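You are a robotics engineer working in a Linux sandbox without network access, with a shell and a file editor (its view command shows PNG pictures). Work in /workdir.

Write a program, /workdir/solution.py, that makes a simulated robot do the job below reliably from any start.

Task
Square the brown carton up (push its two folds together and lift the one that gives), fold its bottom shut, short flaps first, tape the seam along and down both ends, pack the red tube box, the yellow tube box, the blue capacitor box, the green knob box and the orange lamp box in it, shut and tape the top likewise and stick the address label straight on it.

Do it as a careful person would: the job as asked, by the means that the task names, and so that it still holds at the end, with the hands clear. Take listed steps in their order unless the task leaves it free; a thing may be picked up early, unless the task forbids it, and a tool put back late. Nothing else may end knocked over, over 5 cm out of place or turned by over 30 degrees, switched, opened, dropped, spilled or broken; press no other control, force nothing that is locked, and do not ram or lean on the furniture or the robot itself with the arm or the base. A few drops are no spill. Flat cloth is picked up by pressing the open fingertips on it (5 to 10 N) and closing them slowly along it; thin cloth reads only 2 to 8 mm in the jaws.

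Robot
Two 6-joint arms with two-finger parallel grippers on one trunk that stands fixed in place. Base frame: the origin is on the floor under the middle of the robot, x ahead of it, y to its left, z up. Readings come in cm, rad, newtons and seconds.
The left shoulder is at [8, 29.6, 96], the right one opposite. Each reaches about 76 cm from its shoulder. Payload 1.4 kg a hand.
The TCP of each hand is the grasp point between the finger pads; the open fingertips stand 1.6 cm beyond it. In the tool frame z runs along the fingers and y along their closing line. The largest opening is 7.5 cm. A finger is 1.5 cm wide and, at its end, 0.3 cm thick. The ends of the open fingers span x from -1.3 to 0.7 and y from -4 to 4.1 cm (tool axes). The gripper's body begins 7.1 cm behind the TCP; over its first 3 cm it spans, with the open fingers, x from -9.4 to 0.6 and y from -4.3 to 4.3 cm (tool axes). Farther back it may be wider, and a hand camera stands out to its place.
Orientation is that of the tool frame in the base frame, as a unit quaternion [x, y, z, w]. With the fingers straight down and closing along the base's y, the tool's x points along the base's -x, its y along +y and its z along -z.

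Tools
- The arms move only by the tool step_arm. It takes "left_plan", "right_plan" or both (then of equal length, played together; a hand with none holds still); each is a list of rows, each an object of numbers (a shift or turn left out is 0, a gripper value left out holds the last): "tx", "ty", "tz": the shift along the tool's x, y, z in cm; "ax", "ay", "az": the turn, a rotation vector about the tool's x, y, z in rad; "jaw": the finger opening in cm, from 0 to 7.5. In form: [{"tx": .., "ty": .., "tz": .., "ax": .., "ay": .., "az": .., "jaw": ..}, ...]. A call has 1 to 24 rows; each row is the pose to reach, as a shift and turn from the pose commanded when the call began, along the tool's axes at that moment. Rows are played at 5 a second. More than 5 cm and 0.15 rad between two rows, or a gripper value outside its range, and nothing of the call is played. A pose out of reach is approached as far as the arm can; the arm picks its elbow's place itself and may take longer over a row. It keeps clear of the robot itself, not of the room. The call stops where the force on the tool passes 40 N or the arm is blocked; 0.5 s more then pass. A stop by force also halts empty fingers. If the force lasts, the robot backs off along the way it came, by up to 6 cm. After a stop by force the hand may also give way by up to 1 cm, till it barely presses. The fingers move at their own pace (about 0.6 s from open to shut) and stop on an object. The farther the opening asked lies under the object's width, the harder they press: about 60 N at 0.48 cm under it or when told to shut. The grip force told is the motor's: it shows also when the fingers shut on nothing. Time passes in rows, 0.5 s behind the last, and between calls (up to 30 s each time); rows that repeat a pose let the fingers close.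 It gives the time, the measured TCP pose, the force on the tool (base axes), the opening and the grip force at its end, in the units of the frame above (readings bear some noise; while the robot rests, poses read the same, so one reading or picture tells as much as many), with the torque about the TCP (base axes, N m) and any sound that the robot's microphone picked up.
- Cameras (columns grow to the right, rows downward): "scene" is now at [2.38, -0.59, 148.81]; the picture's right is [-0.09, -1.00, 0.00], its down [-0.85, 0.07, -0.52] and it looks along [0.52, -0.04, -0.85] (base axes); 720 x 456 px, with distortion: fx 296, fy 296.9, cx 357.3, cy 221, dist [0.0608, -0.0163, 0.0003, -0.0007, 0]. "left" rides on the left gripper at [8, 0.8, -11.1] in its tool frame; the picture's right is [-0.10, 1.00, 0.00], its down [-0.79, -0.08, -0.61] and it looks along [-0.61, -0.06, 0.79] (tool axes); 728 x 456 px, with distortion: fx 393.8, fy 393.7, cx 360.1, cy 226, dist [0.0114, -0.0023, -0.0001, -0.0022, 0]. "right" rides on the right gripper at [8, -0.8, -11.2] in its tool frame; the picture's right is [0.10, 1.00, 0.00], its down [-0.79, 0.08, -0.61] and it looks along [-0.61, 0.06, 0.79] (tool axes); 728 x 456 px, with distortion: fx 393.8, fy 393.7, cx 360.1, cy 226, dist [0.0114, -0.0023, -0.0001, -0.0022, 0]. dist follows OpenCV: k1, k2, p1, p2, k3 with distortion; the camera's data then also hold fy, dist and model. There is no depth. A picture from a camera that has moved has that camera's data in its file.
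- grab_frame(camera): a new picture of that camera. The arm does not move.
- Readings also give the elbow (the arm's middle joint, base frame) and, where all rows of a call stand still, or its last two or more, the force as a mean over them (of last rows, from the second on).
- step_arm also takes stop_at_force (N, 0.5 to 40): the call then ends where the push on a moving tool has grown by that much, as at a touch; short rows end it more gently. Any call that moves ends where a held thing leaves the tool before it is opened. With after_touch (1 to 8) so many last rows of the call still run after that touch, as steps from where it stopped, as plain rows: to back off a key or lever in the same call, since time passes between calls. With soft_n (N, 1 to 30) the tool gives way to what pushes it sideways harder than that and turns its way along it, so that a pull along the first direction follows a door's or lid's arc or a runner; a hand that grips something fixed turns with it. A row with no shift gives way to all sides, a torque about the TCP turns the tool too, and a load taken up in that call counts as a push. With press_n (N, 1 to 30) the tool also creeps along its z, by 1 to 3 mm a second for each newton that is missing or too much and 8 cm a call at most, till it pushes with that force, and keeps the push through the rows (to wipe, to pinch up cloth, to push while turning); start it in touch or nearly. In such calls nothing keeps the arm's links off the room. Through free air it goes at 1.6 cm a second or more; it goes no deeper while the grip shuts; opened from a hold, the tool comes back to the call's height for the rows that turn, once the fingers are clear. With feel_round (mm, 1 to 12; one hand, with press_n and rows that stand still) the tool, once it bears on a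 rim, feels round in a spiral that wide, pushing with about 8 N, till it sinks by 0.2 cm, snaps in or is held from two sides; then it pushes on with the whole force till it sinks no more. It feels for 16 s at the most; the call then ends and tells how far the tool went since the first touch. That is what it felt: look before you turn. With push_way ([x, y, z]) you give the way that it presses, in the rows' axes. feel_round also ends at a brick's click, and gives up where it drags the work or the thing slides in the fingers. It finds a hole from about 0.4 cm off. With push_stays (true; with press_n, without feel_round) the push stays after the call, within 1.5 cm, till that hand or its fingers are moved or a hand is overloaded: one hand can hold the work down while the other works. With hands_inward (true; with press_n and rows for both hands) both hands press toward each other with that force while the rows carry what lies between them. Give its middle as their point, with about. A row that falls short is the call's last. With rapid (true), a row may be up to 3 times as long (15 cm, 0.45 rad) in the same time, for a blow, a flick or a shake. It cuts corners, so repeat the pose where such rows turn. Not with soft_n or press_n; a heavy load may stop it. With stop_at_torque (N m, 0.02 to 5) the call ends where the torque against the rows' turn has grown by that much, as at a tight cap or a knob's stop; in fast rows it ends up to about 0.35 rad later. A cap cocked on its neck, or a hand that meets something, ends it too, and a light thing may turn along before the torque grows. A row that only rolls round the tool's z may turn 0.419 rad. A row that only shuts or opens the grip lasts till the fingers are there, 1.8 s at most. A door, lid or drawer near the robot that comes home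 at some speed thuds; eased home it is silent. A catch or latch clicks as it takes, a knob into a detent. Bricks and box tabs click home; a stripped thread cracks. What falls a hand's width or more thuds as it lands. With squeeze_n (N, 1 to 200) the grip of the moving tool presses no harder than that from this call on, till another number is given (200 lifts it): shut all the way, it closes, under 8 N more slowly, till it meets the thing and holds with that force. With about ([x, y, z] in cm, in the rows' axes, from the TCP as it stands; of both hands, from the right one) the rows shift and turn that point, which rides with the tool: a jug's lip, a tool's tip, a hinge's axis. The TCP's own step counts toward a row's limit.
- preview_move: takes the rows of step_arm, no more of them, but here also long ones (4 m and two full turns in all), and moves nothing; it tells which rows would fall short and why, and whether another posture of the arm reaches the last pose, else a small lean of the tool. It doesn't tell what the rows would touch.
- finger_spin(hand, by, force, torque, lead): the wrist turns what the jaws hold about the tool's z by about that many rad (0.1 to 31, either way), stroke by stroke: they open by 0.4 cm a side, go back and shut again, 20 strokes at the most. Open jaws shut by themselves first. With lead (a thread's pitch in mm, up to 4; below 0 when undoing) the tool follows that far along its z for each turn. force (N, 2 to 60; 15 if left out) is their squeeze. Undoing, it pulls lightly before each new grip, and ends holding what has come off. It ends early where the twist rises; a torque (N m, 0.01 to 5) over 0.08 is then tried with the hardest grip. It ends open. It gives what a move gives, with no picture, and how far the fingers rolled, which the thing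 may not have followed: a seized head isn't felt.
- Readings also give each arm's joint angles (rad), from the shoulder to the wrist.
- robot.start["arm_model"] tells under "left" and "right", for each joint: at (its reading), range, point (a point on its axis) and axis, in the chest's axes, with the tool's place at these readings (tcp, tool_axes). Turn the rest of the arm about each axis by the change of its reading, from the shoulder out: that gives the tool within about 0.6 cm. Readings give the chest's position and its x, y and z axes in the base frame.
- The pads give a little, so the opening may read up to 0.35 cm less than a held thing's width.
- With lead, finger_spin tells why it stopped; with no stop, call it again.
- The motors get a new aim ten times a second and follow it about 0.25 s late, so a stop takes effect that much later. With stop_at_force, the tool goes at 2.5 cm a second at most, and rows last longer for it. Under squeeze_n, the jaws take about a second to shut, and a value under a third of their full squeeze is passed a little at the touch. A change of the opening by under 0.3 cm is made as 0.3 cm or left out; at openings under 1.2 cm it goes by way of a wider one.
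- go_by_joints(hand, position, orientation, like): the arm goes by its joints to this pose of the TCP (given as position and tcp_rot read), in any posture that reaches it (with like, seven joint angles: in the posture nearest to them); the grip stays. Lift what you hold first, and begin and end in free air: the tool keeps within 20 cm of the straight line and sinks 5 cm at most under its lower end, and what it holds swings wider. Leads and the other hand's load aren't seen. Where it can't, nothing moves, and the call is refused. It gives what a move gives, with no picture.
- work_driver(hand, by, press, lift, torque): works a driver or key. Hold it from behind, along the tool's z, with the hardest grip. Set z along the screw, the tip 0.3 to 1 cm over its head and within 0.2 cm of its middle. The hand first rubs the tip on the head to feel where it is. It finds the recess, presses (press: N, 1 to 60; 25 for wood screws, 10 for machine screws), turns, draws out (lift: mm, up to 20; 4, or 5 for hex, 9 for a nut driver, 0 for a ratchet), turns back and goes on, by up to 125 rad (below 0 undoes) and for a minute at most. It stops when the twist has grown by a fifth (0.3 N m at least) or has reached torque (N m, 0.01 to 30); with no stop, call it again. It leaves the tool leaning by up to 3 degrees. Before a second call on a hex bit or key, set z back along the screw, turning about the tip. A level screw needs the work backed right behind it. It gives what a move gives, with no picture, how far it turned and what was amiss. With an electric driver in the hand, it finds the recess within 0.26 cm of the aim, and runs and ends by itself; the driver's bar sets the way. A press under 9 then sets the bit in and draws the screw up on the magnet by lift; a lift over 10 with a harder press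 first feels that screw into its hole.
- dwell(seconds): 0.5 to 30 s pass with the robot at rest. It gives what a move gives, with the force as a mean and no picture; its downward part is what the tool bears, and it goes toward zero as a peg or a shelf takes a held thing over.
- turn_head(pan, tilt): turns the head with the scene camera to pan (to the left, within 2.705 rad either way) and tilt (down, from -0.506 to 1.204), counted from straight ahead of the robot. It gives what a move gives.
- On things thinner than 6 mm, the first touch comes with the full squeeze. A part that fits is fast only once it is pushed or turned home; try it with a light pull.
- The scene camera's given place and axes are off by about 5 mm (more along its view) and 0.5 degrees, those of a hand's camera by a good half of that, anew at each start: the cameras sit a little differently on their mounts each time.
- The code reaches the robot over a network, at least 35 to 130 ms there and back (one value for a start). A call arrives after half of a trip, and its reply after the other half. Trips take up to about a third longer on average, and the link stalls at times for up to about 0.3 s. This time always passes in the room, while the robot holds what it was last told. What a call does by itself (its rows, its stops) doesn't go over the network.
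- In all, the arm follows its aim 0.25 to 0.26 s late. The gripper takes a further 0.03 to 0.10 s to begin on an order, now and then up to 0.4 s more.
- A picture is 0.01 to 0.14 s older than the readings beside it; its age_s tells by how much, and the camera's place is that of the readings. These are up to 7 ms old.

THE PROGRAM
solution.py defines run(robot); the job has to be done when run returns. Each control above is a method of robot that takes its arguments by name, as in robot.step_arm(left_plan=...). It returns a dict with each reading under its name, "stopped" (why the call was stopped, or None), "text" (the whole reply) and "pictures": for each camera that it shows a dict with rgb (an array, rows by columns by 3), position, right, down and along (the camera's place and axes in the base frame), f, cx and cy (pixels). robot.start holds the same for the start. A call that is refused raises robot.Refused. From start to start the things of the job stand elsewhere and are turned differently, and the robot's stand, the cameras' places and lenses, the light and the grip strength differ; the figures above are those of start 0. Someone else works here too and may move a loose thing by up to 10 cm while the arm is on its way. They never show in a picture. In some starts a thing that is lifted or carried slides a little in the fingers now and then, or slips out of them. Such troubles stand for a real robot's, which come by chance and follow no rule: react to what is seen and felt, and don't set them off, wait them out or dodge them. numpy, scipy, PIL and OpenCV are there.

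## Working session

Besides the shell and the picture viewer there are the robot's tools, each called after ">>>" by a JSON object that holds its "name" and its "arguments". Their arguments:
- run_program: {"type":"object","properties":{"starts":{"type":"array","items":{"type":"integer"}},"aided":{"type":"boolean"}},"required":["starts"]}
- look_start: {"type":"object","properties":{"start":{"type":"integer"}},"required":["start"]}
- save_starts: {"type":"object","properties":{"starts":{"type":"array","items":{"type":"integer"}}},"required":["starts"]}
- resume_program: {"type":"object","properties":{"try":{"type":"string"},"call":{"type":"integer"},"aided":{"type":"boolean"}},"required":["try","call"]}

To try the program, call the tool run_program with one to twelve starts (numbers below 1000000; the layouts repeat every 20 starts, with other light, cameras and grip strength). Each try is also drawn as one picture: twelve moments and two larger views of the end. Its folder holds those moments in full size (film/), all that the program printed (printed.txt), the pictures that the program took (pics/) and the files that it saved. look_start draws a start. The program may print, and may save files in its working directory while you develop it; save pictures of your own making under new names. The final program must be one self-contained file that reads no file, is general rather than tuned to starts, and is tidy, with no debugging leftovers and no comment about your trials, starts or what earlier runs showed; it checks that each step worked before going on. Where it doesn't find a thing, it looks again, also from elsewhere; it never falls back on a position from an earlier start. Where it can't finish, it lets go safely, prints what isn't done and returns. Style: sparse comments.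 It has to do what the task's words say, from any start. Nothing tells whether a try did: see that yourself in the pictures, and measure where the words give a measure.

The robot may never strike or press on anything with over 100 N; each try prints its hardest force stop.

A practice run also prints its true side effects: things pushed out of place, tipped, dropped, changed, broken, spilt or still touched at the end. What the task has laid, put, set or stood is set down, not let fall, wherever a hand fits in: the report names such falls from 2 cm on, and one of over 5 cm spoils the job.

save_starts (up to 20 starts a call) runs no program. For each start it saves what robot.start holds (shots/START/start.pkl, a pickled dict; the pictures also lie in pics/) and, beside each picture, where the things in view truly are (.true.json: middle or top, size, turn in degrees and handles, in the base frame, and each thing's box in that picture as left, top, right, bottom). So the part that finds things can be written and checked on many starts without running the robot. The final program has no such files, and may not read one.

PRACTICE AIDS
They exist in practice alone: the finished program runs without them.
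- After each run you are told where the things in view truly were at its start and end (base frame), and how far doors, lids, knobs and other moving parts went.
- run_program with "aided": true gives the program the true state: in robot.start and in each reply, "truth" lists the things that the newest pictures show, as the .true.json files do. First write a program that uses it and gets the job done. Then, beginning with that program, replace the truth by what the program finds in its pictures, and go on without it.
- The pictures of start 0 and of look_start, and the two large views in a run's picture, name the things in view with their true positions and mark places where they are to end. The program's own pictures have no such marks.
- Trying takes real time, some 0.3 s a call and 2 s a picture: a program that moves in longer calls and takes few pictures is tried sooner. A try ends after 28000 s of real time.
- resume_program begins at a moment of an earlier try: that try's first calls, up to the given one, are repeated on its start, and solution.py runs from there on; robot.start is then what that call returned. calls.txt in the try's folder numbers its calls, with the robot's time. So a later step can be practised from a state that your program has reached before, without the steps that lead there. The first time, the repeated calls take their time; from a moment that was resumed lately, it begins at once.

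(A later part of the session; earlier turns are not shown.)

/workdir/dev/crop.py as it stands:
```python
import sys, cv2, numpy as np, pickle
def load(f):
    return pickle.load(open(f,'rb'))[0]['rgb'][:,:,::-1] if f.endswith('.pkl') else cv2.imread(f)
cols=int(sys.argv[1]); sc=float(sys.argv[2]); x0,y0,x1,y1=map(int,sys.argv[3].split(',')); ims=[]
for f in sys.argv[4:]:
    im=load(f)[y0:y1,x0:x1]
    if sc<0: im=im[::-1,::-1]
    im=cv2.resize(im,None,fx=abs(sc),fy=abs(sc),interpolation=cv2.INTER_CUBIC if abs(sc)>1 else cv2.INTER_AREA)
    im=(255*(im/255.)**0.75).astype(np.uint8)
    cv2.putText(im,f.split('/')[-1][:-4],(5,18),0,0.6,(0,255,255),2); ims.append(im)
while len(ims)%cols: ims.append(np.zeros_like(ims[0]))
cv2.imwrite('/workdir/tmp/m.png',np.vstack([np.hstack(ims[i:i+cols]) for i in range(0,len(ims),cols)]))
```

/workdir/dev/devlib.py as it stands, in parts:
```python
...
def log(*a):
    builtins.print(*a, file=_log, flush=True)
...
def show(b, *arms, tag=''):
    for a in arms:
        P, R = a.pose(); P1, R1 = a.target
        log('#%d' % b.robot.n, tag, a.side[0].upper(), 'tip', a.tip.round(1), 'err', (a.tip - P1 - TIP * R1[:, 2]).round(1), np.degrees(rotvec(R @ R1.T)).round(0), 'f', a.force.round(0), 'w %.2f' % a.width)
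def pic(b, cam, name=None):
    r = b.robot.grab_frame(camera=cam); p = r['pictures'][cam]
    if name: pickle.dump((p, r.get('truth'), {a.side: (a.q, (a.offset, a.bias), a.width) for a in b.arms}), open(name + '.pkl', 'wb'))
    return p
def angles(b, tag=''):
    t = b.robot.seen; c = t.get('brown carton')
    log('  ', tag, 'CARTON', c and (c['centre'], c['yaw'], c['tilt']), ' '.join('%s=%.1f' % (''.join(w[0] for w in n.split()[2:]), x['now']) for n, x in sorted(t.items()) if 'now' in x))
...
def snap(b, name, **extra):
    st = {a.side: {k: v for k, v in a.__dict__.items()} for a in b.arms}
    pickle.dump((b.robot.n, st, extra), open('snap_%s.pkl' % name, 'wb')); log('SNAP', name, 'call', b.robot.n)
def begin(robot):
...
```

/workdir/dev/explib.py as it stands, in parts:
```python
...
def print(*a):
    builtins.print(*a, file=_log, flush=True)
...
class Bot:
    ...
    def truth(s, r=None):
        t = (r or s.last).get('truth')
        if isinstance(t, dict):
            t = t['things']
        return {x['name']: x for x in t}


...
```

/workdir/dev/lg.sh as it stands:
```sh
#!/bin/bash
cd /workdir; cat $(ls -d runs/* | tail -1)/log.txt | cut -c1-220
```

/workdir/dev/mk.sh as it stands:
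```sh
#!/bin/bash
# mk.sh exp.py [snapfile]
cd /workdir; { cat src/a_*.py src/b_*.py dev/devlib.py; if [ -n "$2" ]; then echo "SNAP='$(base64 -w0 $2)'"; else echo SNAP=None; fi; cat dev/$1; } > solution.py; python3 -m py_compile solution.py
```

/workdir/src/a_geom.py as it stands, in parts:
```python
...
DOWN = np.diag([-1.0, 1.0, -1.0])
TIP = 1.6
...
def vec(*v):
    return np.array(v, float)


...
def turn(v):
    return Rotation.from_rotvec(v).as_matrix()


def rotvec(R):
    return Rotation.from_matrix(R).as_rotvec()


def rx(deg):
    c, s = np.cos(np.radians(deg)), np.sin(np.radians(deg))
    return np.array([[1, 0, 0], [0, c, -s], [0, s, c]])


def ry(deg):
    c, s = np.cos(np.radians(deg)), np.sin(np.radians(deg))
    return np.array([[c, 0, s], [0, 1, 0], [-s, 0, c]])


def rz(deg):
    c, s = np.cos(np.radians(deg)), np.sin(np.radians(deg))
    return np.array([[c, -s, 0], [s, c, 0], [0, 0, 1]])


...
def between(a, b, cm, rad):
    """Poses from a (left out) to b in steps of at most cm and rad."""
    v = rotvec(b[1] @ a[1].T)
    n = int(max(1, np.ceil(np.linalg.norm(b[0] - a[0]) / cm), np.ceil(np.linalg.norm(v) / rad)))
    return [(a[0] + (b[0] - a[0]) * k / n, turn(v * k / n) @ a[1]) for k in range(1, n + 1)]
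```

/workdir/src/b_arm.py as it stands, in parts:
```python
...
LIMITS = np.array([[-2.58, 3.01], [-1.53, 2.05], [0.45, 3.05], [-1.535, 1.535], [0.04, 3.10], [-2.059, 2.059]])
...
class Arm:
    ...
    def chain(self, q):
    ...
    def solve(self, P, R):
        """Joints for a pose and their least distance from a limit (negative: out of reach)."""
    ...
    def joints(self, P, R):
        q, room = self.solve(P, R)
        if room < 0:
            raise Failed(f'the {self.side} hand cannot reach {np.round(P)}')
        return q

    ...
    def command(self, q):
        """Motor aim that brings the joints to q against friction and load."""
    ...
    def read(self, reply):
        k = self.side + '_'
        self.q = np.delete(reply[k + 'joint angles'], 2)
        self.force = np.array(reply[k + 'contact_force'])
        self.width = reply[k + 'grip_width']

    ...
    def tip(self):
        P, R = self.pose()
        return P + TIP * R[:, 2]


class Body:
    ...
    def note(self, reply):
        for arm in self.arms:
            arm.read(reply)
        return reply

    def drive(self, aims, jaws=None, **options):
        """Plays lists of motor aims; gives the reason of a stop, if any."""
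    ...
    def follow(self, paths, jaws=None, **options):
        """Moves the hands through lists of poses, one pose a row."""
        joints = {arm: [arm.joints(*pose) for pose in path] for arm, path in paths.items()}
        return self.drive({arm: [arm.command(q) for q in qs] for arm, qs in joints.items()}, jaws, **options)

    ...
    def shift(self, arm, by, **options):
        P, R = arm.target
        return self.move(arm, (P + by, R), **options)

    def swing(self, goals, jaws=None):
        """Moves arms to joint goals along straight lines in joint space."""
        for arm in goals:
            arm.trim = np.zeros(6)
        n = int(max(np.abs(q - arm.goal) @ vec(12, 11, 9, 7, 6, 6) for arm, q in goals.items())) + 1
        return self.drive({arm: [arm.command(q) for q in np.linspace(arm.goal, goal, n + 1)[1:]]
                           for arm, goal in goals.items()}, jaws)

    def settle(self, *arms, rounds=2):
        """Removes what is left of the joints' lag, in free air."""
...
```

```bash
cd /workdir; cat >> dev/devlib.py <<'E'
def track(b, frames, loads=None, jaws=None):
    """frames: list of {arm: (pose, force or None)}"""
    aims = {a: [] for a in frames[0]}
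    for f in frames:
        for a, (pose, F) in f.items():
            a.load = None if F is None else (np.asarray(F, float), vec(0, 0, TIP))
            aims[a].append(a.command(a.joints(*pose)))
    return b.drive(aims, jaws)
def both(b, goals, speed=2.0, jaws=None):
    n = max(len(between(a.target, p, speed, min(0.12, 0.06 * speed))) for a, p in goals.items())
    def lerp(a, p, k): return a[0] + (p[0] - a[0]) * k, turn(rotvec(p[1] @ a[1].T) * k) @ a[1]
    return b.follow({a: [lerp(a.target, p, (i + 1) / n) for i in range(n)] for a, p in goals.items()}, jaws)
def cstate(b, tag='', name=None, cam='scene'):
    pic(b, cam, name); angles(b, tag)
E
cat > dev/e17.py <<'E'
def tumble(b, C0, yaw0, C1, yaw1, high=91.5):
    L, R = b.arms
    HL = rx(-65) @ rz(-90) @ DOWN
    HR = ry(-20) @ rx(55) @ rz(90) @ DOWN
    def hands(C, yaw, psi, gap, F):
        W = rz(yaw); u = W @ Y
        return {L: (tip(C + u * (12.4 + gap), W @ ry(psi) @ HL), -u * F), R: (tip(C - u * (12.5 + gap), W @ HR), u * F)}
    pre = hands(C0 + 5 * Z, yaw0, -65, 5, 0)
    b.swing({a: a.joints(*p) for a, (p, F) in pre.items()}, {L: 7.5, R: 0})
    both(b, {a: p for a, (p, F) in hands(C0, yaw0, -65, 2, 0).items()}, 1.5); b.settle(L, R)
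    track(b, [hands(C0, yaw0, -65, g, 0) for g in np.linspace(2, 0, 6)] + [hands(C0, yaw0, -65, 0, F) for F in np.linspace(0, 7, 8)])
    show(b, L, R, tag='held'); cstate(b, 'held', 't1')
    fr = []
    for s in np.linspace(0, 1, 36)[1:]:
        r = np.clip((s - 0.1) / 0.8, 0, 1)
        C = C0 + (C1 - C0) * r; C[2] = np.interp(s, [0, 0.25, 0.75, 1], [C0[2], high, high, C1[2] + 1])
        fr.append(hands(C, yaw0 + (yaw1 - yaw0) * r, -65 + 90 * r, 0, 7))
    track(b, fr[:17]); cstate(b, 'mid', 't2'); track(b, fr[17:]); show(b, L, R, tag='turned'); cstate(b, 'turned', 't3')
    track(b, [hands(C1 + z * Z, yaw1, 25, 0, 7) for z in np.linspace(1, -0.4, 5)]); show(b, L, R, tag='down'); cstate(b, 'down')
    track(b, [hands(C1 - 0.4 * Z, yaw1, 25, 0, F) for F in np.linspace(7, 0, 6)] + [hands(C1 - 0.4 * Z, yaw1, 25, g, 0) for g in np.linspace(0, 5, 8)])
    cstate(b, 'free', 't4')
def run(robot):
    b = begin(robot); L, R = b.arms
    b.shift(R, vec(0, -8, 4))
    cstate(b, 'start', 't0')
    tumble(b, vec(47.8, 2.0, 82.7), -2, vec(44, -6, 87.6), 0)
    snap(b, 'S')
E
dev/mk.sh e17.py runs/014_start10/snap_free.pkl; cat > tmp/t5.py <<'E'
exec(open('dev/env.py').read())
HL = rx(-65) @ rz(-90) @ DOWN
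HR = ry(-20) @ rx(55) @ rz(90) @ DOWN
for C,psi,g in ((vec(47.8,2,87.7),-65,5),(vec(47.8,2,82.7),-65,0),(vec(47.8,2,88),-65,0),(vec(46,-2,91.5),-20,0),(vec(44,-6,90),25,0),(vec(44,-6,87),25,5)):
    for A,p in ((L,tip(C+Y*(12.4+g),ry(psi)@HL)),(R,tip(C-Y*(12.4+g),HR))):
        q,r=A.solve(*p); print(A.side,np.degrees(q).round(0),np.degrees(r).round(0),A.chain(q)[2][2:5].round(0).tolist())
E
python3 tmp/t5.py
```

```text
left [  -8.   27.  140.  -43.   18. -100.] 16.0 [[20.0, 32.0, 119.0], [31.0, 33.0, 97.0], [37.0, 34.0, 93.0]]
right [  3.  23. 111.  22.  36. -85.] 33.0 [[18.0, -29.0, 120.0], [40.0, -28.0, 108.0], [43.0, -28.0, 101.0]]
left [  2.  43. 141. -70.  26. -88.] 18.0 [[26.0, 29.0, 115.0], [30.0, 29.0, 91.0], [37.0, 29.0, 88.0]]
right [ 11.  29. 116.   1.  40. -74.] 38.0 [[21.0, -27.0, 119.0], [39.0, -24.0, 102.0], [43.0, -23.0, 96.0]]
left [  2.  29. 142. -57.  26. -88.] 24.0 [[21.0, 30.0, 119.0], [30.0, 29.0, 96.0], [37.0, 29.0, 93.0]]
right [ 11.  22. 112.  12.  40. -74.] 38.0 [[18.0, -28.0, 120.0], [39.0, -24.0, 107.0], [43.0, -23.0, 101.0]]
left [  8.  18. 115.  13.  29. -75.] 26.0 [[16.0, 29.0, 121.0], [38.0, 26.0, 109.0], [42.0, 25.0, 103.0]]
right [  5.  15. 112.  26.  37. -82.] 35.0 [[15.0, -29.0, 121.0], [38.0, -27.0, 111.0], [41.0, -27.0, 105.0]]
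left [ 12.  42.  79.  57.  23. -61.] 20.0 [[25.0, 26.0, 116.0], [49.0, 21.0, 108.0], [49.0, 21.0, 101.0]]
right [ -1.  14. 117.  31.  35. -92.] 26.0 [[14.0, -30.0, 122.0], [37.0, -31.0, 110.0], [39.0, -31.0, 103.0]]
left [  5.  47.  78.  69.  23. -78.] 19.0 [[27.0, 28.0, 114.0], [51.0, 26.0, 105.0], [49.0, 26.0, 98.0]]
right [ -10.   21.  114.   40.   33. -108.] 10.0 [[17.0, -32.0, 121.0], [38.0, -36.0, 108.0], [39.0, -36.0, 100.0]]
```

>>> {"name": "resume_program", "arguments": {"try": "014_start10", "call": 55, "aided": true}}

```text
start 10: the program ran to its end; ended at 121 s after 17 calls; force stops 0; side effects: order carton left is still touched; picture: runs/021_start10/film.png
truly, at the start (base frame, cm): brown carton middle [49.0, -0.7, 74.2], turned -90.0 degrees; red tube box middle [36.5, 17.1, 76.0], turned -71.0 degrees; brown carton inside top [44.5, -0.7, 82.8], turned -90.0 degrees; yellow tube box middle [49.8, 18.7, 76.0], turned -156.0 degrees; blue capacitor box middle [56.7, 34.2, 75.5], turned 75.0 degrees; green knob box middle [59.4, 24.4, 75.6], turned -100.0 degrees; orange lamp box middle [38.5, -36.7, 75.5], turned -170.0 degrees; address label middle [68.5, 20.8, 81.5], turned -90.0 degrees; brown carton back bottom flap middle [39.6, -17.7, 75.2], turned to 0.0 degrees (shut 90.0, open 0.0); brown carton front bottom flap middle [39.6, -0.7, 74.2], turned to 0.0 degrees (shut 90.0, open 0.0); brown carton left bottom flap middle [40.0, 2.8, 74.9], turned to 0.0 degrees (shut 90.0, open 0.0); brown carton back wall middle [49.0, -17.7, 75.2], turned to 178.0 degrees (shut 90.0, open 0.0); brown carton left wall middle [49.0, 2.8, 74.9], turned to 2.0 degrees (shut 90.0, open 0.0); brown carton back top flap middle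 [58.4, -17.7, 75.2], turned to 0.0 degrees (shut 90.0, open 0.0); brown carton left top flap middle [58.0, 2.8, 74.9], turned to 0.0 degrees (shut 90.0, open 0.0); brown carton front top flap middle [58.4, -0.7, 74.2], turned to 0.0 degrees (shut 90.0, open 0.0)
truly, at the end (base frame, cm): brown carton middle [45.9, 10.9, 74.2], turned -84.0 degrees; red tube box middle [36.6, 27.8, 76.0], turned -92.0 degrees; brown carton inside top [41.5, 10.4, 82.8], turned -84.0 degrees; yellow tube box middle [52.4, 29.1, 76.0], turned -161.0 degrees; blue capacitor box middle [56.9, 34.9, 75.5], turned 64.0 degrees; green knob box middle [60.3, 25.9, 75.6], turned -115.0 degrees; orange lamp box middle [38.5, -36.7, 75.5], turned -170.0 degrees; address label middle [68.5, 20.8, 81.5], turned -90.0 degrees; brown carton left wall middle [45.3, 16.8, 80.3], turned to 42.5 degrees (shut 90.0, open 0.0); brown carton left bottom flap middle [36.3, 15.8, 80.3], turned to 0.0 degrees (shut 90.0, open 0.0); brown carton back wall middle [47.3, -1.5, 86.0], turned to 137.5 degrees (shut 90.0, open 0.0); brown carton left top flap middle [54.2, 17.8, 80.3], turned to 0.0 degrees (shut 90.0, open 0.0); brown carton back bottom flap middle [38.0, -2.6, 86.0], turned to 0.1 degrees (shut 90.0, open 0.0); brown carton front bottom flap middle [36.6, 9.9, 74.2], turned to 0.0 degrees (shut 90.0, open 0.0); brown carton back top flap middle [56.6, -0.5, 86.0], turned to 0.1 degrees (shut 90.0, open 0.0); brown carton right bottom flap middle [39.0, -8.3, 80.0], turned to -0.0 degrees (shut 90.0, open 0.0)
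truly, parts that move: brown carton back bottom flap turns from 90 (shut) to 0 (open) degrees: 0 at the start, 0 to 0.1 on the way, 0.1 at the end; brown carton front bottom flap turns from 90 (shut) to 0 (open) degrees: 0 at the start, 0 to 0 on the way, 0 at the end; brown carton left bottom flap turns from 90 (shut) to 0 (open) degrees: 0 at the start, 0 to 0 on the way, 0 at the end; brown carton back wall turns from 90 (shut) to 0 (open) degrees: 178 at the start, 45 to 178 on the way, 137.5 at the end; brown carton left wall turns from 90 (shut) to 0 (open) degrees: 2 at the start, 2 to 135 on the way, 42.5 at the end; brown carton back top flap turns from 90 (shut) to 0 (open) degrees: 0 at the start, 0 to 0.1 on the way, 0.1 at the end; brown carton left top flap turns from 90 (shut) to 0 (open) degrees: 0 at the start, 0 to 0 on the way, 0 at the end; brown carton front top flap turns from 90 (shut) to 0 (open) degrees: 0 at the start, 0 to 0.3 on the way, 0.3 at the end
```

```bash
cd /workdir; dev/lg.sh; D=$(ls -d runs/* | tail -1); python3 dev/crop.py 3 1.2 160,40,560,320 $D/t{0,1,2,3,4}.pkl
```

```text
   start CARTON ([47.8, 3.2, 74.2], -92.0, 0) bbf=0.0 bw=98.1 lbf=0.0 ltf=0.0 lw=81.9 rbf=-0.0 rtf=-0.0 rw=81.9
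#63 held L tip [48.  14.3 82.6] err [-0.2 -0.1 -0.1] [ 0. -0.  0.] f [2. 9. 4.] w 7.51
#63 held R tip [ 47.9 -10.3  83. ] err [0.5 0.2 0.3] [ 0. -1. -0.] f [-6. -8.  1.] w 0.00
   held CARTON ([48.6, 2.2, 74.2], -89.0, 0) bbf=0.0 bw=91.3 fbf=0.0 lbf=0.0 ltf=0.0 lw=88.7 rbf=-0.0 rtf=-0.0 rw=88.7
   mid CARTON ([46.6, -1.9, 74.2], -86.0, 0) bbf=0.1 btf=0.1 bw=94.7 lbf=0.0 ltf=0.0 lw=85.3 rbf=-0.0 rtf=-0.0 rw=85.3
#67 turned L tip [44.1  3.2 91.6] err [ 0.1 -3.2  3. ] [-9. -4. -3.] f [2. 0. 5.] w 7.51
#67 turned R tip [ 43.7 -15.7  90.6] err [-0.3  2.8  2. ] [ 6. -2.  5.] f [0. 0. 5.] w 0.00
   turned CARTON ([46.6, -1.9, 74.2], -86.0, 0) bbf=0.1 btf=0.1 bw=115.1 lbf=0.0 ltf=0.0 lw=64.9 rbf=-0.0 rtf=-0.0 rw=64.9
#69 down L tip [43.8  3.1 90.1] err [-0.2 -3.3  2.9] [-9. -3. -3.] f [ 2. -1.  4.] w 7.51
#69 down R tip [ 43.1 -15.5  89. ] err [-0.9  3.   1.8] [ 7. -1.  5.] f [-0. -0.  3.] w 0.00
   down CARTON ([46.0, 0.7, 74.2], -83.0, 0) bbf=0.1 btf=0.1 bw=126.3 lbf=0.0 ltf=0.0 lw=53.7 rbf=-0.0 rtf=-0.0 rw=53.7
   free CARTON ([45.9, 10.9, 74.2], -84.0, 0) bbf=0.1 btf=0.1 bw=137.5 fbf=0.0 ftf=0.3 lbf=0.0 ltf=0.0 lw=42.5
SNAP S call 72
```

View /workdir/tmp/m.png

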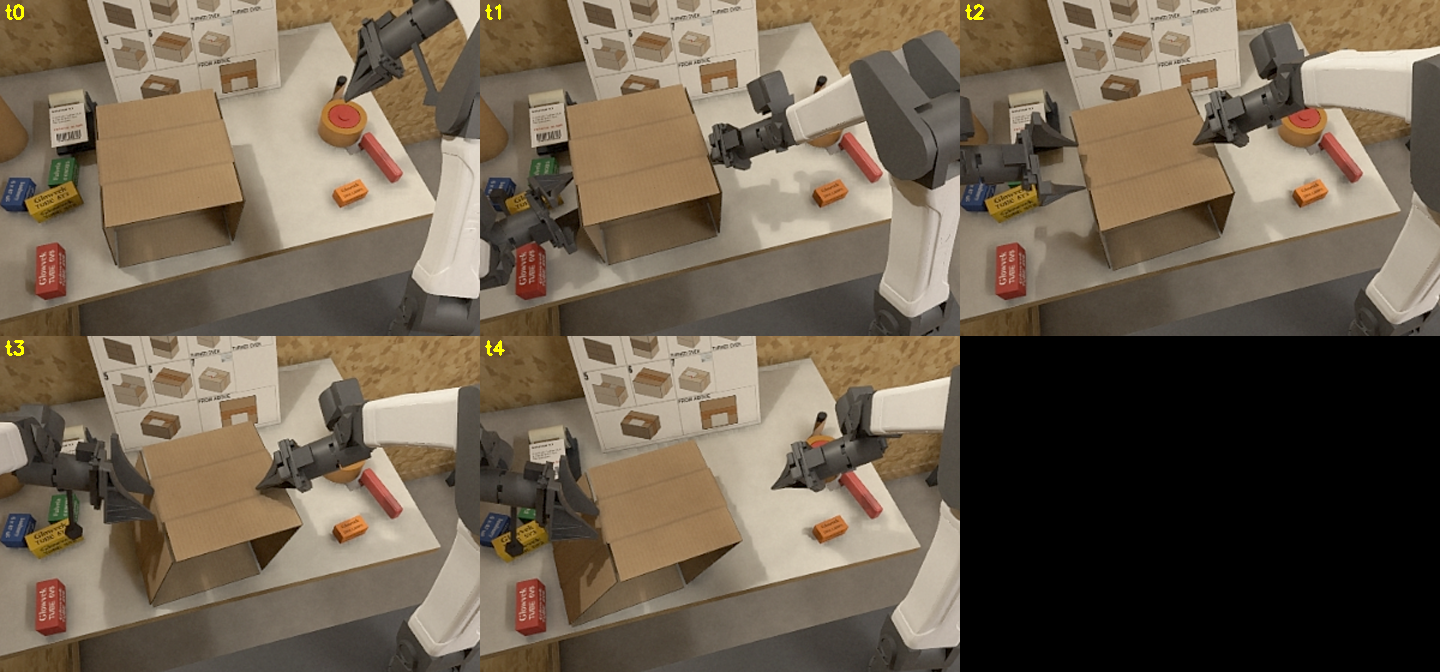

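```bash
cd /workdir; cat > dev/e18.py <<'E'
def run(robot):
    b = begin(robot); L, R = b.arms
    b.shift(R, vec(0, -8, 4))
    HL = rx(-65) @ rz(-90) @ DOWN
    HR = ry(-20) @ rx(60) @ rz(90) @ DOWN
    def hands(C, psi, gap, F):
        return {L: (tip(C + Y * (12.4 + gap), ry(psi) @ HL), -Y * F), R: (tip(C - Y * (12.5 + gap), HR), Y * F)}
    C0 = vec(47.8, 2.0, 82.7)
    b.swing({a: a.joints(*p) for a, (p, F) in hands(C0 + 5 * Z, -65, 5, 0).items()}, {L: 7.5, R: 0})
    both(b, {a: p for a, (p, F) in hands(C0, -65, 2, 0).items()}, 1.5); b.settle(L, R)
    track(b, [hands(C0, -65, g, 0) for g in np.linspace(2, 0, 6)])
    F0 = 0
    for F in (7, 11, 15, 20):
        track(b, [hands(C0, -65, 0, f) for f in np.linspace(F0, F, 6)]); F0 = F
        for z in (1.5, 3):
            track(b, [hands(C0 + zz * Z, -65, 0, F) for zz in np.linspace(z - 1.5, z, 5)]); show(b, L, R, tag='F%d z%.1f' % (F, z)); cstate(b)
        c = b.robot.truth['brown carton']
        if c['centre'][2] > 75:
            track(b, [hands(C0 + zz * Z, -65, 0, F) for zz in np.linspace(3, 6, 8)]); show(b, L, R, tag='6'); cstate(b, '', 't1')
            b.note(b.robot.dwell(seconds=10)); show(b, L, R, tag='wait'); cstate(b)
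            track(b, [hands(C0 + zz * Z, -65, 0, F) for zz in np.linspace(6, 4, 8)]); show(b, L, R, tag='4'); cstate(b)
            for f in np.arange(F - 2, 0, -2):
                track(b, [hands(C0 + 4 * Z, -65, 0, f)] * 4); log(f); cstate(b)
                if b.robot.truth['brown carton']['centre'][2] < 74.5: break
            break
        track(b, [hands(C0 + zz * Z, -65, 0, F) for zz in np.linspace(3, 0, 8)])
E
dev/mk.sh e18.py runs/014_start10/snap_free.pkl
```

```text
(no output)
```

>>> {"name": "resume_program", "arguments": {"try": "014_start10", "call": 55, "aided": true}}

```text
start 10: the program ran to its end; ended at 130 s after 24 calls; force stops 0; side effects: order carton right is still touched; order carton left is still touched; picture: runs/022_start10/film.png
truly, at the start (base frame, cm): brown carton middle [49.0, -0.7, 74.2], turned -90.0 degrees; red tube box middle [36.5, 17.1, 76.0], turned -71.0 degrees; brown carton inside top [44.5, -0.7, 82.8], turned -90.0 degrees; yellow tube box middle [49.8, 18.7, 76.0], turned -156.0 degrees; blue capacitor box middle [56.7, 34.2, 75.5], turned 75.0 degrees; green knob box middle [59.4, 24.4, 75.6], turned -100.0 degrees; orange lamp box middle [38.5, -36.7, 75.5], turned -170.0 degrees; address label middle [68.5, 20.8, 81.5], turned -90.0 degrees; brown carton back bottom flap middle [39.6, -17.7, 75.2], turned to 0.0 degrees (shut 90.0, open 0.0); brown carton front bottom flap middle [39.6, -0.7, 74.2], turned to 0.0 degrees (shut 90.0, open 0.0); brown carton left bottom flap middle [40.0, 2.8, 74.9], turned to 0.0 degrees (shut 90.0, open 0.0); brown carton back wall middle [49.0, -17.7, 75.2], turned to 178.0 degrees (shut 90.0, open 0.0); brown carton left wall middle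 [49.0, 2.8, 74.9], turned to 2.0 degrees (shut 90.0, open 0.0); brown carton back top flap middle [58.4, -17.7, 75.2], turned to 0.0 degrees (shut 90.0, open 0.0); brown carton left top flap middle [58.0, 2.8, 74.9], turned to 0.0 degrees (shut 90.0, open 0.0); brown carton front top flap middle [58.4, -0.7, 74.2], turned to 0.0 degrees (shut 90.0, open 0.0)
truly, at the end (base frame, cm): brown carton middle [48.3, 1.0, 76.3], turned -91.0 degrees; red tube box middle [36.6, 27.8, 76.0], turned -92.0 degrees; yellow tube box middle [52.5, 26.5, 76.0], turned -164.0 degrees; blue capacitor box middle [56.7, 34.2, 75.5], turned 75.0 degrees; green knob box middle [59.5, 24.5, 75.6], turned -100.0 degrees; orange lamp box middle [38.5, -36.7, 75.5], turned -170.0 degrees; address label middle [68.5, 20.8, 81.5], turned -90.0 degrees; brown carton left wall middle [48.6, 13.7, 87.0], turned to 104.6 degrees (shut 90.0, open 0.0); brown carton right wall middle [48.1, -10.3, 82.9], turned to 104.6 degrees (shut 90.0, open 0.0); brown carton left bottom flap middle [39.6, 13.9, 87.0], turned to 0.0 degrees (shut 90.0, open 0.0); brown carton right bottom flap middle [39.1, -10.1, 82.8], turned to -0.0 degrees (shut 90.0, open 0.0); brown carton left top flap middle [57.6, 13.5, 87.0], turned to 0.0 degrees (shut 90.0, open 0.0); brown carton right top flap middle [57.1, -10.5, 82.8], turned to -0.0 degrees (shut 90.0, open 0.0); brown carton back wall middle [48.4, 2.3, 93.6], turned to 75.4 degrees (shut 90.0, open 0.0); brown carton back bottom flap middle [39.0, 2.5, 93.6], turned to 0.0 degrees (shut 90.0, open 0.0); brown carton back top flap middle [57.7, 2.1, 93.6], turned to 0.0 degrees (shut 90.0, open 0.0)
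truly, parts that move: brown carton back bottom flap turns from 90 (shut) to 0 (open) degrees: 0 at the start, 0 to 0 on the way, 0 at the end; brown carton front bottom flap turns from 90 (shut) to 0 (open) degrees: 0 at the start, 0 to 0 on the way, 0 at the end; brown carton left bottom flap turns from 90 (shut) to 0 (open) degrees: 0 at the start, 0 to 0 on the way, 0 at the end; brown carton back wall turns from 90 (shut) to 0 (open) degrees: 178 at the start, 73.5 to 178 on the way, 75.4 at the end; brown carton left wall turns from 90 (shut) to 0 (open) degrees: 2 at the start, 2 to 106.5 on the way, 104.6 at the end; brown carton back top flap turns from 90 (shut) to 0 (open) degrees: 0 at the start, 0 to 0 on the way, 0 at the end; brown carton left top flap turns from 90 (shut) to 0 (open) degrees: 0 at the start, 0 to 0 on the way, 0 at the end; brown carton front top flap turns from 90 (shut) to 0 (open) degrees: 0 at the start, 0 to 0 on the way, 0 at the end
```

```bash
cd /workdir; dev/lg.sh | cut -c1-120
```

```text
#64 F7 z1.5 L tip [47.7 14.2 84.1] err [-0.1 -0.2 -0.1] [0. 0. 0.] f [ 4.  7. -6.] w 7.51
#64 F7 z1.5 R tip [ 47.9 -10.3  84.1] err [ 0.1  0.2 -0.1] [-0.  0. -0.] f [-0. -5. -4.] w 0.00
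    CARTON ([48.5, 2.0, 74.9], -88.0, 3) bbf=0.0 bw=87.8 fbf=0.0 lbf=0.0 ltf=0.0 lw=92.2 rbf=-0.0 rtf=-0.0 rw=92.2
#66 F7 z3.0 L tip [47.7 14.1 85.9] err [-0.1 -0.3  0.2] [-0. -0. -0.] f [ 3.  5. -7.] w 7.51
#66 F7 z3.0 R tip [ 47.9 -10.3  85.6] err [ 0.1  0.2 -0.1] [-0.  0. -0.] f [-2. -5. -5.] w 0.00
    CARTON ([48.6, 1.9, 75.7], -89.0, 8) bbf=0.0 bw=82.6 lbf=0.0 ltf=0.0 lw=97.4 rbf=-0.0 rtf=-0.0 rw=97.4
#68 6 L tip [47.7 13.9 88.9] err [-0.1 -0.5  0.2] [-0.  0. -0.] f [ 4.  5. -5.] w 7.51
#68 6 R tip [47.8 -9.9 88.9] err [0.  0.6 0.2] [ 0. -0.  1.] f [-1. -4. -4.] w 0.00
    CARTON ([48.5, 1.7, 77.3], -89.0, 15) bbf=0.0 btf=0.0 bw=73.8 lbf=0.0 ltf=0.0 lw=106.2 rbf=-0.0 rtf=-0.0 rw=106.2
#70 wait L tip [47.6 13.9 88.9] err [-0.2 -0.5  0.2] [-0.  0. -0.] f [ 4.  5. -5.] w 7.51
#70 wait R tip [47.8 -9.9 89.1] err [0.  0.6 0.4] [ 0. -0.  1.] f [ 2. -4. -4.] w 0.00
    CARTON ([48.5, 1.7, 77.3], -89.0, 15) bbf=0.0 btf=0.0 bw=73.5 lbf=0.0 ltf=0.0 lw=106.5 rbf=-0.0 rtf=-0.0 rw=106.5
#72 4 L tip [48.1 14.1 87.1] err [ 0.3 -0.3  0.4] [-0. -1.  0.] f [-4.  6.  3.] w 7.51
#72 4 R tip [47.7 -9.9 87. ] err [-0.1  0.6  0.3] [ 0. -0.  1.] f [ 0. -6.  4.] w 0.00
    CARTON ([48.3, 1.0, 76.4], -91.0, 11) bbf=0.0 btf=0.0 bw=74.2 lbf=0.0 ltf=0.0 lw=105.8 rbf=-0.0 rtf=-0.0 rw=105.8
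5
    CARTON ([48.4, 1.0, 76.5], -91.0, 11) bbf=0.0 btf=0.0 bw=74.1 lbf=0.0 ltf=0.0 lw=105.9 rbf=-0.0 rtf=-0.0 rw=105.9
3
    CARTON ([48.4, 1.0, 76.4], -91.0, 11) bbf=0.0 btf=0.0 bw=74.3 lbf=0.0 ltf=0.0 lw=105.7 rbf=-0.0 rtf=-0.0 rw=105.7
1
    CARTON ([48.3, 1.0, 76.3], -91.0, 10) bbf=0.0 btf=0.0 bw=75.4 lbf=0.0 ltf=0.0 lw=104.6 rbf=-0.0 rtf=-0.0 rw=104.6
```

```bash
cd /workdir; cat > dev/e18.py <<'E'
def run(robot):
    b = begin(robot); L, R = b.arms
    b.shift(R, vec(0, -8, 4))
    HL = rx(-65) @ rz(-90) @ DOWN
    def hands(C, psi, gap, F):
        return {L: (tip(C + Y * (12.4 + gap), ry(psi) @ HL), -Y * F), R: (tip(C - Y * (12.5 + gap), HR), Y * F)}
    C0 = vec(47.8, 2.0, 82.7); first = True
    for HR, jaw in ((ry(-65) @ rx(62) @ rz(90) @ DOWN, 7.5), (ry(-20) @ rx(60) @ rz(90) @ DOWN, 1.5), (ry(-20) @ rx(60) @ rz(90) @ DOWN @ rx(12), 3), (ry(-20) @ rx(60) @ rz(90) @ DOWN, 0)):
        if first: b.swing({a: a.joints(*p) for a, (p, F) in hands(C0 + 5 * Z, -65, 5, 0).items()}, {L: 7.5, R: jaw})
        first = False
        both(b, {a: p for a, (p, F) in hands(C0, -65, 2, 0).items()}, 1.5, {R: jaw})
        track(b, [hands(C0, -65, g, 0) for g in np.linspace(2, 0, 6)] + [hands(C0, -65, 0, f) for f in np.linspace(0, 7, 6)])
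        track(b, [hands(C0 + zz * Z, -65, 0, 7) for zz in np.linspace(0, 3, 10)]); show(b, L, R, tag='jaw %.1f' % jaw); cstate(b, '', 't%d' % jaw)
        track(b, [hands(C0 + zz * Z, -65, 0, 7) for zz in np.linspace(3, 0, 8)] + [hands(C0, -65, 0, f) for f in np.linspace(7, 0, 6)] + [hands(C0, -65, g, 0) for g in np.linspace(0, 2, 6)])
E
dev/mk.sh e18.py runs/014_start10/snap_free.pkl
```

```text
(no output)
```

>>> {"name": "resume_program", "arguments": {"try": "014_start10", "call": 55, "aided": true}}

```text
start 10: the program ran to its end; ended at 150 s after 24 calls; force stops 0; side effects: none; picture: runs/023_start10/film.png
truly, at the start (base frame, cm): brown carton middle [49.0, -0.7, 74.2], turned -90.0 degrees; red tube box middle [36.5, 17.1, 76.0], turned -71.0 degrees; brown carton inside top [44.5, -0.7, 82.8], turned -90.0 degrees; yellow tube box middle [49.8, 18.7, 76.0], turned -156.0 degrees; blue capacitor box middle [56.7, 34.2, 75.5], turned 75.0 degrees; green knob box middle [59.4, 24.4, 75.6], turned -100.0 degrees; orange lamp box middle [38.5, -36.7, 75.5], turned -170.0 degrees; address label middle [68.5, 20.8, 81.5], turned -90.0 degrees; brown carton back bottom flap middle [39.6, -17.7, 75.2], turned to 0.0 degrees (shut 90.0, open 0.0); brown carton front bottom flap middle [39.6, -0.7, 74.2], turned to 0.0 degrees (shut 90.0, open 0.0); brown carton left bottom flap middle [40.0, 2.8, 74.9], turned to 0.0 degrees (shut 90.0, open 0.0); brown carton back wall middle [49.0, -17.7, 75.2], turned to 178.0 degrees (shut 90.0, open 0.0); brown carton left wall middle [49.0, 2.8, 74.9], turned to 2.0 degrees (shut 90.0, open 0.0); brown carton back top flap middle [58.4, -17.7, 75.2], turned to 0.0 degrees (shut 90.0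, open 0.0); brown carton left top flap middle [58.0, 2.8, 74.9], turned to 0.0 degrees (shut 90.0, open 0.0); brown carton front top flap middle [58.4, -0.7, 74.2], turned to 0.0 degrees (shut 90.0, open 0.0)
truly, at the end (base frame, cm): brown carton middle [49.7, 1.7, 74.2], turned -91.0 degrees; red tube box middle [36.6, 27.8, 76.0], turned -92.0 degrees; yellow tube box middle [52.5, 26.5, 76.0], turned -164.0 degrees; blue capacitor box middle [56.7, 34.2, 75.5], turned 75.0 degrees; green knob box middle [59.5, 24.5, 75.6], turned -100.0 degrees; orange lamp box middle [38.5, -36.7, 75.5], turned -170.0 degrees; address label middle [68.5, 20.8, 81.5], turned -90.0 degrees; brown carton right wall middle [49.5, -10.8, 82.9], turned to 88.1 degrees (shut 90.0, open 0.0); brown carton left wall middle [49.8, 13.6, 82.9], turned to 88.1 degrees (shut 90.0, open 0.0); brown carton left bottom flap middle [40.9, 13.7, 82.9], turned to 0.0 degrees (shut 90.0, open 0.0); brown carton right bottom flap middle [40.5, -10.6, 82.8], turned to -0.0 degrees (shut 90.0, open 0.0); brown carton right top flap middle [58.4, -10.9, 82.8], turned to -0.0 degrees (shut 90.0, open 0.0); brown carton left top flap middle [58.8, 13.4, 82.9], turned to 0.0 degrees (shut 90.0, open 0.0); brown carton back wall middle [49.6, 1.1, 91.5], turned to 91.9 degrees (shut 90.0, open 0.0); brown carton back bottom flap middle [40.3, 1.3, 91.5], turned to 0.0 degrees (shut 90.0, open 0.0); brown carton front bottom flap middle [40.3, 1.8, 74.2], turned to 0.0 degrees (shut 90.0, open 0.0)
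truly, parts that move: brown carton back bottom flap turns from 90 (shut) to 0 (open) degrees: 0 at the start, 0 to 0 on the way, 0 at the end; brown carton front bottom flap turns from 90 (shut) to 0 (open) degrees: 0 at the start, 0 to 0 on the way, 0 at the end; brown carton left bottom flap turns from 90 (shut) to 0 (open) degrees: 0 at the start, 0 to 0 on the way, 0 at the end; brown carton back wall turns from 90 (shut) to 0 (open) degrees: 178 at the start, 81.3 to 178 on the way, 91.9 at the end; brown carton left wall turns from 90 (shut) to 0 (open) degrees: 2 at the start, 2 to 98.7 on the way, 88.1 at the end; brown carton back top flap turns from 90 (shut) to 0 (open) degrees: 0 at the start, 0 to 0 on the way, 0 at the end; brown carton left top flap turns from 90 (shut) to 0 (open) degrees: 0 at the start, 0 to 0 on the way, 0 at the end; brown carton front top flap turns from 90 (shut) to 0 (open) degrees: 0 at the start, 0 to 0 on the way, 0 at the end
```

```bash
cd /workdir; dev/lg.sh | cut -c1-120
```

```text
#62 jaw 7.5 L tip [47.6 14.2 85.2] err [-0.2 -0.2 -0.5] [-0.  1.  0.] f [ 4.  6. -6.] w 7.51
#62 jaw 7.5 R tip [ 47.6 -10.4  85.2] err [-0.2  0.1 -0.5] [-0.  2. -1.] f [ 4. -5. -8.] w 7.47
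    CARTON ([47.3, 1.6, 76.6], -93.0, 2) bbf=0.0 btf=0.0 bw=87.6 fbf=0.0 lbf=0.0 ltf=0.0 lw=92.4 rbf=-0.0 rtf=-0.0 rw=92
#67 jaw 1.5 L tip [47.8 14.1 85.7] err [-0.  -0.3 -0. ] [-0.  0. -0.] f [ 4.  6. -6.] w 7.51
#67 jaw 1.5 R tip [ 47.8 -10.3  85.6] err [ 0.   0.2 -0.1] [-0.  0. -0.] f [-0. -6. -5.] w 1.52
    CARTON ([48.5, 1.7, 75.7], -91.0, 7) bbf=0.0 bw=81.7 lbf=0.0 ltf=0.0 lw=98.3 rbf=-0.0 rtf=-0.0 rw=98.3
#72 jaw 3.0 L tip [47.9 14.3 85.8] err [ 0.1 -0.1  0.1] [-0.  1.  0.] f [ 5.  5. -5.] w 7.51
#72 jaw 3.0 R tip [ 47.9 -10.4  85.8] err [0.1 0.1 0.1] [-0.  0. -1.] f [-2. -6. -6.] w 3.00
    CARTON ([49.0, 1.9, 75.8], -91.0, 7) bbf=0.0 bw=81.3 lbf=0.0 ltf=0.0 lw=98.7 rbf=-0.0 rtf=-0.0 rw=98.7
#77 jaw 0.0 L tip [47.7 14.1 85.7] err [-0.1 -0.3 -0. ] [-0.  1. -0.] f [ 4.  5. -6.] w 7.51
#77 jaw 0.0 R tip [ 47.8 -10.2  85.7] err [-0.   0.3 -0. ] [-0.  0. -0.] f [-1. -5. -5.] w 0.00
    CARTON ([49.5, 1.8, 75.8], -90.0, 8) bbf=0.0 bw=81.9 lbf=0.0 ltf=0.0 lw=98.1 rbf=-0.0 rtf=-0.0 rw=98.1
```

```bash
cd /workdir; cat > tmp/t5.py <<'E'
exec(open('dev/env.py').read())
for beta in (20,27):
 for psi0 in (-65,-70):
  for cx0,cx1,cy in ((47.8,42,0),(47.8,42,-4),(40,36,0)):
   for flip in (1,-1):
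    s=''
    for A in (L,R):
      H=rx(A.sign*(90-beta))@rz(A.sign*90*flip)@DOWN
      for C,psi,g in ((vec(cx0,cy,82.7),0,2),(vec(cx0,cy,82.7),0,0),(vec((cx0+cx1)/2,cy,91.5),45,0),(vec(cx1,cy,90),90,0),(vec(cx1,cy,87),90,4)):
        q,r=A.solve(*tip(C-A.sign*Y*(12.4+g),ry(psi+psi0)@H)); j=np.argmin(np.minimum(q-LIMITS[:,0],LIMITS[:,1]-q))
        s+='%4.0f(%d)'%(np.degrees(r),j+1)
      s+='|'
    print(beta,psi0,cx0,cx1,cy,flip,s)
E
python3 tmp/t5.py
```

```text
20 -65 47.8 42 0 1   18(5)  17(4)  19(5)  16(4)   6(4)|  18(5)  17(4)  19(5)  16(4)   6(4)|
20 -65 47.8 42 0 -1   14(5)  16(5)  17(5)  18(5)  13(4)|  14(5)  16(5)  17(5)  18(5)  13(4)|
20 -65 47.8 42 -4 1   14(4)  12(4)  23(5)  16(5)  17(5)|  12(5)  14(5)  17(5)   1(4)  -6(4)|
20 -65 47.8 42 -4 -1   19(5)  22(5)  17(6)  15(6)  18(5)|   9(5)  11(5)  16(5)   8(4)   2(4)|
20 -65 40 36 0 1    5(4)  -2(4)  19(5)  17(5)  14(4)|   5(4)  -2(4)  19(5)  17(5)  14(4)|
20 -65 40 36 0 -1   13(5)  16(5)  17(5)  19(5)  21(4)|  13(5)  16(5)  17(5)  19(5)  21(4)|
20 -70 47.8 42 0 1   12(4)   9(4)  19(5)  17(5)  11(4)|  12(4)   9(4)  19(5)  17(5)  11(4)|
20 -70 47.8 42 0 -1   14(5)  16(5)  17(5)  18(5)  17(4)|  14(5)  16(5)  17(5)  18(5)  17(4)|
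20 -70 47.8 42 -4 1    6(4)   5(4)  23(5)  17(5)  17(5)|  11(5)  14(5)  17(5)   6(4)  -2(4)|
20 -70 47.8 42 -4 -1   19(5)  20(4)  17(6)  15(6)  18(5)|   9(5)  11(5)  16(5)  13(4)   6(4)|
20 -70 40 36 0 1   -6(4) -10(4)  20(5)  17(5)  19(6)|  -6(4) -10(4)  20(5)  17(5)  19(6)|
20 -70 40 36 0 -1   13(5)  10(4)  17(5)  18(5)  22(5)|  13(5)  10(4)  17(5)  18(5)  22(5)|
27 -65 47.8 42 0 1   17(4)  14(4)  27(5)  13(4)   7(4)|  17(4)  14(4)  27(5)  13(4)   7(4)|
27 -65 47.8 42 0 -1   21(5)  24(5)  24(5)  20(4)  14(4)|  21(5)  24(5)  24(5)  20(4)  14(4)|
27 -65 47.8 42 -4 1   12(4)  11(4)  31(5)  22(5)  19(4)|  20(5)  21(4)  24(5)   2(4)  -3(4)|
27 -65 47.8 42 -4 -1   25(4)  23(4)  18(6)  17(6)  24(4)|  16(5)  19(5)  23(5)   9(4)   5(4)|
27 -65 40 36 0 1   -1(4)  -5(4)  28(5)  23(5)  16(4)|  -1(4)  -5(4)  28(5)  23(5)  16(4)|
27 -65 40 36 0 -1   19(4)  13(4)  24(5)  25(5)  22(4)|  19(4)  13(4)  24(5)  25(5)  22(4)|
27 -70 47.8 42 0 1    8(4)   6(4)  27(5)  20(4)  14(4)|   8(4)   6(4)  27(5)  20(4)  14(4)|
27 -70 47.8 42 0 -1   21(5)  21(4)  24(5)  25(5)  19(4)|  21(5)  21(4)  24(5)  25(5)  19(4)|
27 -70 47.8 42 -4 1    4(4)   4(4)  32(5)  23(5)  23(5)|  16(4)  11(4)  24(5)   8(4)   3(4)|
27 -70 47.8 42 -4 -1   19(4)  17(4)  19(6)  17(6)  25(5)|  16(5)  18(5)  22(5)  14(4)   9(4)|
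27 -70 40 36 0 1  -12(4) -15(4)  28(5)  23(5)  22(4)| -12(4) -15(4)  28(5)  23(5)  22(4)|
27 -70 40 36 0 -1   10(4)   5(4)  24(5)  25(5)  26(4)|  10(4)   5(4)  24(5)  25(5)  26(4)|
```

```bash
cd /workdir; cat > dev/e17.py <<'E'
def tumble(b, C0, yaw0, C1, yaw1, high=91.5, FF=12, p0=-68):
    L, R = b.arms
    def hands(C, yaw, psi, gap, F, up=0):
        W = rz(yaw); u = W @ Y
        return {a: (tip(C - a.sign * u * (12.4 + gap), W @ ry(psi + p0) @ rx(a.sign * 65) @ rz(-a.sign * 90) @ DOWN), a.sign * u * F + up * Z) for a in b.arms}
    pre = hands(C0 + 6 * Z, yaw0, 15, 5, 0)
    b.swing({a: a.joints(*p) for a, (p, F) in pre.items()}, {L: 7.5, R: 7.5})
    both(b, {a: p for a, (p, F) in hands(C0, yaw0, 0, 2, 0).items()}, 1.5)
    track(b, [hands(C0, yaw0, 0, g, 0) for g in np.linspace(2, 0, 6)] + [hands(C0, yaw0, 0, 0, F) for F in np.linspace(0, FF, 8)])
    show(b, L, R, tag='held'); cstate(b, 'held', 't1')
    fr = []
    for s in np.linspace(0, 1, 36)[1:]:
        r = np.clip((s - 0.1) / 0.8, 0, 1)
        C = C0 + (C1 - C0) * r; C[2] = np.interp(s, [0, 0.25, 0.75, 1], [C0[2], high, high, C1[2] + 1])
        fr.append(hands(C, yaw0 + (yaw1 - yaw0) * r, 90 * r, 0, FF, 1.3))
    track(b, fr[:17]); cstate(b, 'mid', 't2'); track(b, fr[17:]); show(b, L, R, tag='turned'); cstate(b, 'turned', 't3')
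    track(b, [hands(C1 + z * Z, yaw1, 90, 0, FF, z * 1.3) for z in np.linspace(1, -0.3, 5)]); show(b, L, R, tag='down'); cstate(b, 'down')
    track(b, [hands(C1 - 0.3 * Z, yaw1, 90, 0, F) for F in np.linspace(FF, 0, 6)] + [hands(C1 + g * Z, yaw1, 90 - 3 * g, g, 0) for g in np.linspace(0, 5, 8)])
    cstate(b, 'free', 't4')
def run(robot):
    b = begin(robot); L, R = b.arms
    b.shift(R, vec(0, -8, 4))
    tumble(b, vec(47.8, 2.0, 82.7), -2, vec(43, -4, 87.6), 0)
    snap(b, 'S', truth=b.robot.truth)
E
dev/mk.sh e17.py runs/014_start10/snap_free.pkl
```

```text
(no output)
```

>>> {"name": "resume_program", "arguments": {"try": "014_start10", "call": 55, "aided": true}}

```text
start 10: the program ran to its end; ended at 120 s after 14 calls; force stops 0; side effects: none; picture: runs/024_start10/film.png
truly, at the start (base frame, cm): brown carton middle [49.0, -0.7, 74.2], turned -90.0 degrees; red tube box middle [36.5, 17.1, 76.0], turned -71.0 degrees; brown carton inside top [44.5, -0.7, 82.8], turned -90.0 degrees; yellow tube box middle [49.8, 18.7, 76.0], turned -156.0 degrees; blue capacitor box middle [56.7, 34.2, 75.5], turned 75.0 degrees; green knob box middle [59.4, 24.4, 75.6], turned -100.0 degrees; orange lamp box middle [38.5, -36.7, 75.5], turned -170.0 degrees; address label middle [68.5, 20.8, 81.5], turned -90.0 degrees; brown carton back bottom flap middle [39.6, -17.7, 75.2], turned to 0.0 degrees (shut 90.0, open 0.0); brown carton front bottom flap middle [39.6, -0.7, 74.2], turned to 0.0 degrees (shut 90.0, open 0.0); brown carton left bottom flap middle [40.0, 2.8, 74.9], turned to 0.0 degrees (shut 90.0, open 0.0); brown carton back wall middle [49.0, -17.7, 75.2], turned to 178.0 degrees (shut 90.0, open 0.0); brown carton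 left wall middle [49.0, 2.8, 74.9], turned to 2.0 degrees (shut 90.0, open 0.0); brown carton back top flap middle [58.4, -17.7, 75.2], turned to 0.0 degrees (shut 90.0, open 0.0); brown carton left top flap middle [58.0, 2.8, 74.9], turned to 0.0 degrees (shut 90.0, open 0.0); brown carton front top flap middle [58.4, -0.7, 74.2], turned to 0.0 degrees (shut 90.0, open 0.0)
truly, at the end (base frame, cm): brown carton middle [43.2, -3.8, 74.2], turned -92.0 degrees; red tube box middle [36.6, 27.8, 76.0], turned -92.0 degrees; yellow tube box middle [54.4, 26.1, 76.0], turned 179.0 degrees; blue capacitor box middle [56.7, 34.2, 75.5], turned 75.0 degrees; green knob box middle [60.0, 24.4, 75.6], turned -94.0 degrees; orange lamp box middle [38.5, -36.7, 75.5], turned -170.0 degrees; address label middle [68.5, 20.8, 81.5], turned -90.0 degrees; brown carton right wall middle [42.5, -19.6, 82.0], turned to 64.4 degrees (shut 90.0, open 0.0); brown carton back wall middle [42.9, -11.1, 89.9], turned to 115.6 degrees (shut 90.0, open 0.0); brown carton right top flap middle [51.5, -20.0, 82.0], turned to 0.4 degrees (shut 90.0, open 0.0); brown carton back top flap middle [52.2, -11.5, 89.9], turned to 0.1 degrees (shut 90.0, open 0.0); brown carton left wall middle [43.5, 4.7, 82.1], turned to 64.4 degrees (shut 90.0, open 0.0); brown carton right bottom flap middle [33.5, -19.2, 81.9], turned to 0.0 degrees (shut 90.0, open 0.0); brown carton back bottom flap middle [33.5, -10.7, 89.9], turned to 0.1 degrees (shut 90.0, open 0.0); brown carton left bottom flap middle [34.6, 5.1, 82.1], turned to 0.4 degrees (shut 90.0, open 0.0); brown carton left top flap middle [52.5, 4.3, 82.1], turned to 0.0 degrees (shut 90.0, open 0.0)
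truly, parts that move: brown carton back bottom flap turns from 90 (shut) to 0 (open) degrees: 0 at the start, 0 to 0.1 on the way, 0.1 at the end; brown carton front bottom flap turns from 90 (shut) to 0 (open) degrees: 0 at the start, 0 to 0.8 on the way, 0.8 at the end; brown carton left bottom flap turns from 90 (shut) to 0 (open) degrees: 0 at the start, 0 to 0.4 on the way, 0.4 at the end; brown carton back wall turns from 90 (shut) to 0 (open) degrees: 178 at the start, 53.9 to 178 on the way, 115.6 at the end; brown carton left wall turns from 90 (shut) to 0 (open) degrees: 2 at the start, 2 to 126.1 on the way, 64.4 at the end; brown carton back top flap turns from 90 (shut) to 0 (open) degrees: 0 at the start, 0 to 0.1 on the way, 0.1 at the end; brown carton left top flap turns from 90 (shut) to 0 (open) degrees: 0 at the start, 0 to 0 on the way, 0 at the end; brown carton front top flap turns from 90 (shut) to 0 (open) degrees: 0 at the start, 0 to 0 on the way, 0 at the end
```

```bash
cd /workdir; dev/lg.sh | cut -c1-150; D=$(ls -d runs/* | tail -1); python3 dev/crop.py 4 1 160,40,560,320 $D/t{1,2,3,4}.pkl
```

```text
#60 held L tip [48.3 14.3 82.8] err [ 0.  -0.   0.1] [-0. -0.  0.] f [ 3. 13.  2.] w 7.47
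#60 held R tip [ 47.8 -10.2  83. ] err [0.4 0.2 0.3] [ 0. -0. -1.] f [ -3. -12.   4.] w 7.47
   held CARTON ([47.9, 2.0, 74.2], -92.0, 0) bbf=0.0 btf=0.0 bw=90.6 lbf=0.0 ltf=0.0 lw=89.4 rbf=-0.0 rtf=-0.0 rw=89.4
   mid CARTON ([44.7, -4.0, 79.1], -99.0, 24) bbf=0.1 btf=0.1 bw=53.9 lbf=0.4 ltf=0.0 lw=126.1 rbf=0.0 rtf=0.3 rw=126.1
#64 turned L tip [43.3  5.9 93.3] err [ 0.3 -2.5  4.7] [-10.  -5.  -1.] f [2. 2. 8.] w 7.47
#64 turned R tip [ 44.4 -14.4  94.1] err [1.4 2.  5.5] [ 9. -6. -2.] f [-0. -1. 14.] w 7.44
   turned CARTON None bbf=0.1 btf=0.1 bw=94.6 fbf=0.8 lbf=0.4 ltf=0.0 lw=85.4 rbf=0.0 rtf=0.3 rw=85.4
#66 down L tip [43.7  5.9 93.2] err [ 0.7 -2.5  5.9] [-13.  -6.  -1.] f [ 1.  1. 10.] w 7.47
#66 down R tip [ 44.7 -14.5  94. ] err [1.7 1.9 6.7] [11. -8. -3.] f [-3. -0. 19.] w 7.44
   down CARTON ([43.2, -3.8, 74.3], -92.0, 2) bbf=0.1 btf=0.1 bw=95.1 lbf=0.4 ltf=0.0 lw=84.9 rbf=0.0 rtf=0.3 rw=84.9
   free CARTON ([43.2, -3.8, 74.2], -92.0, 0) bbf=0.1 btf=0.1 bw=115.6 lbf=0.4 ltf=0.0 lw=64.4 rbf=0.0 rtf=0.4 rw=64.4
SNAP S call 69
```

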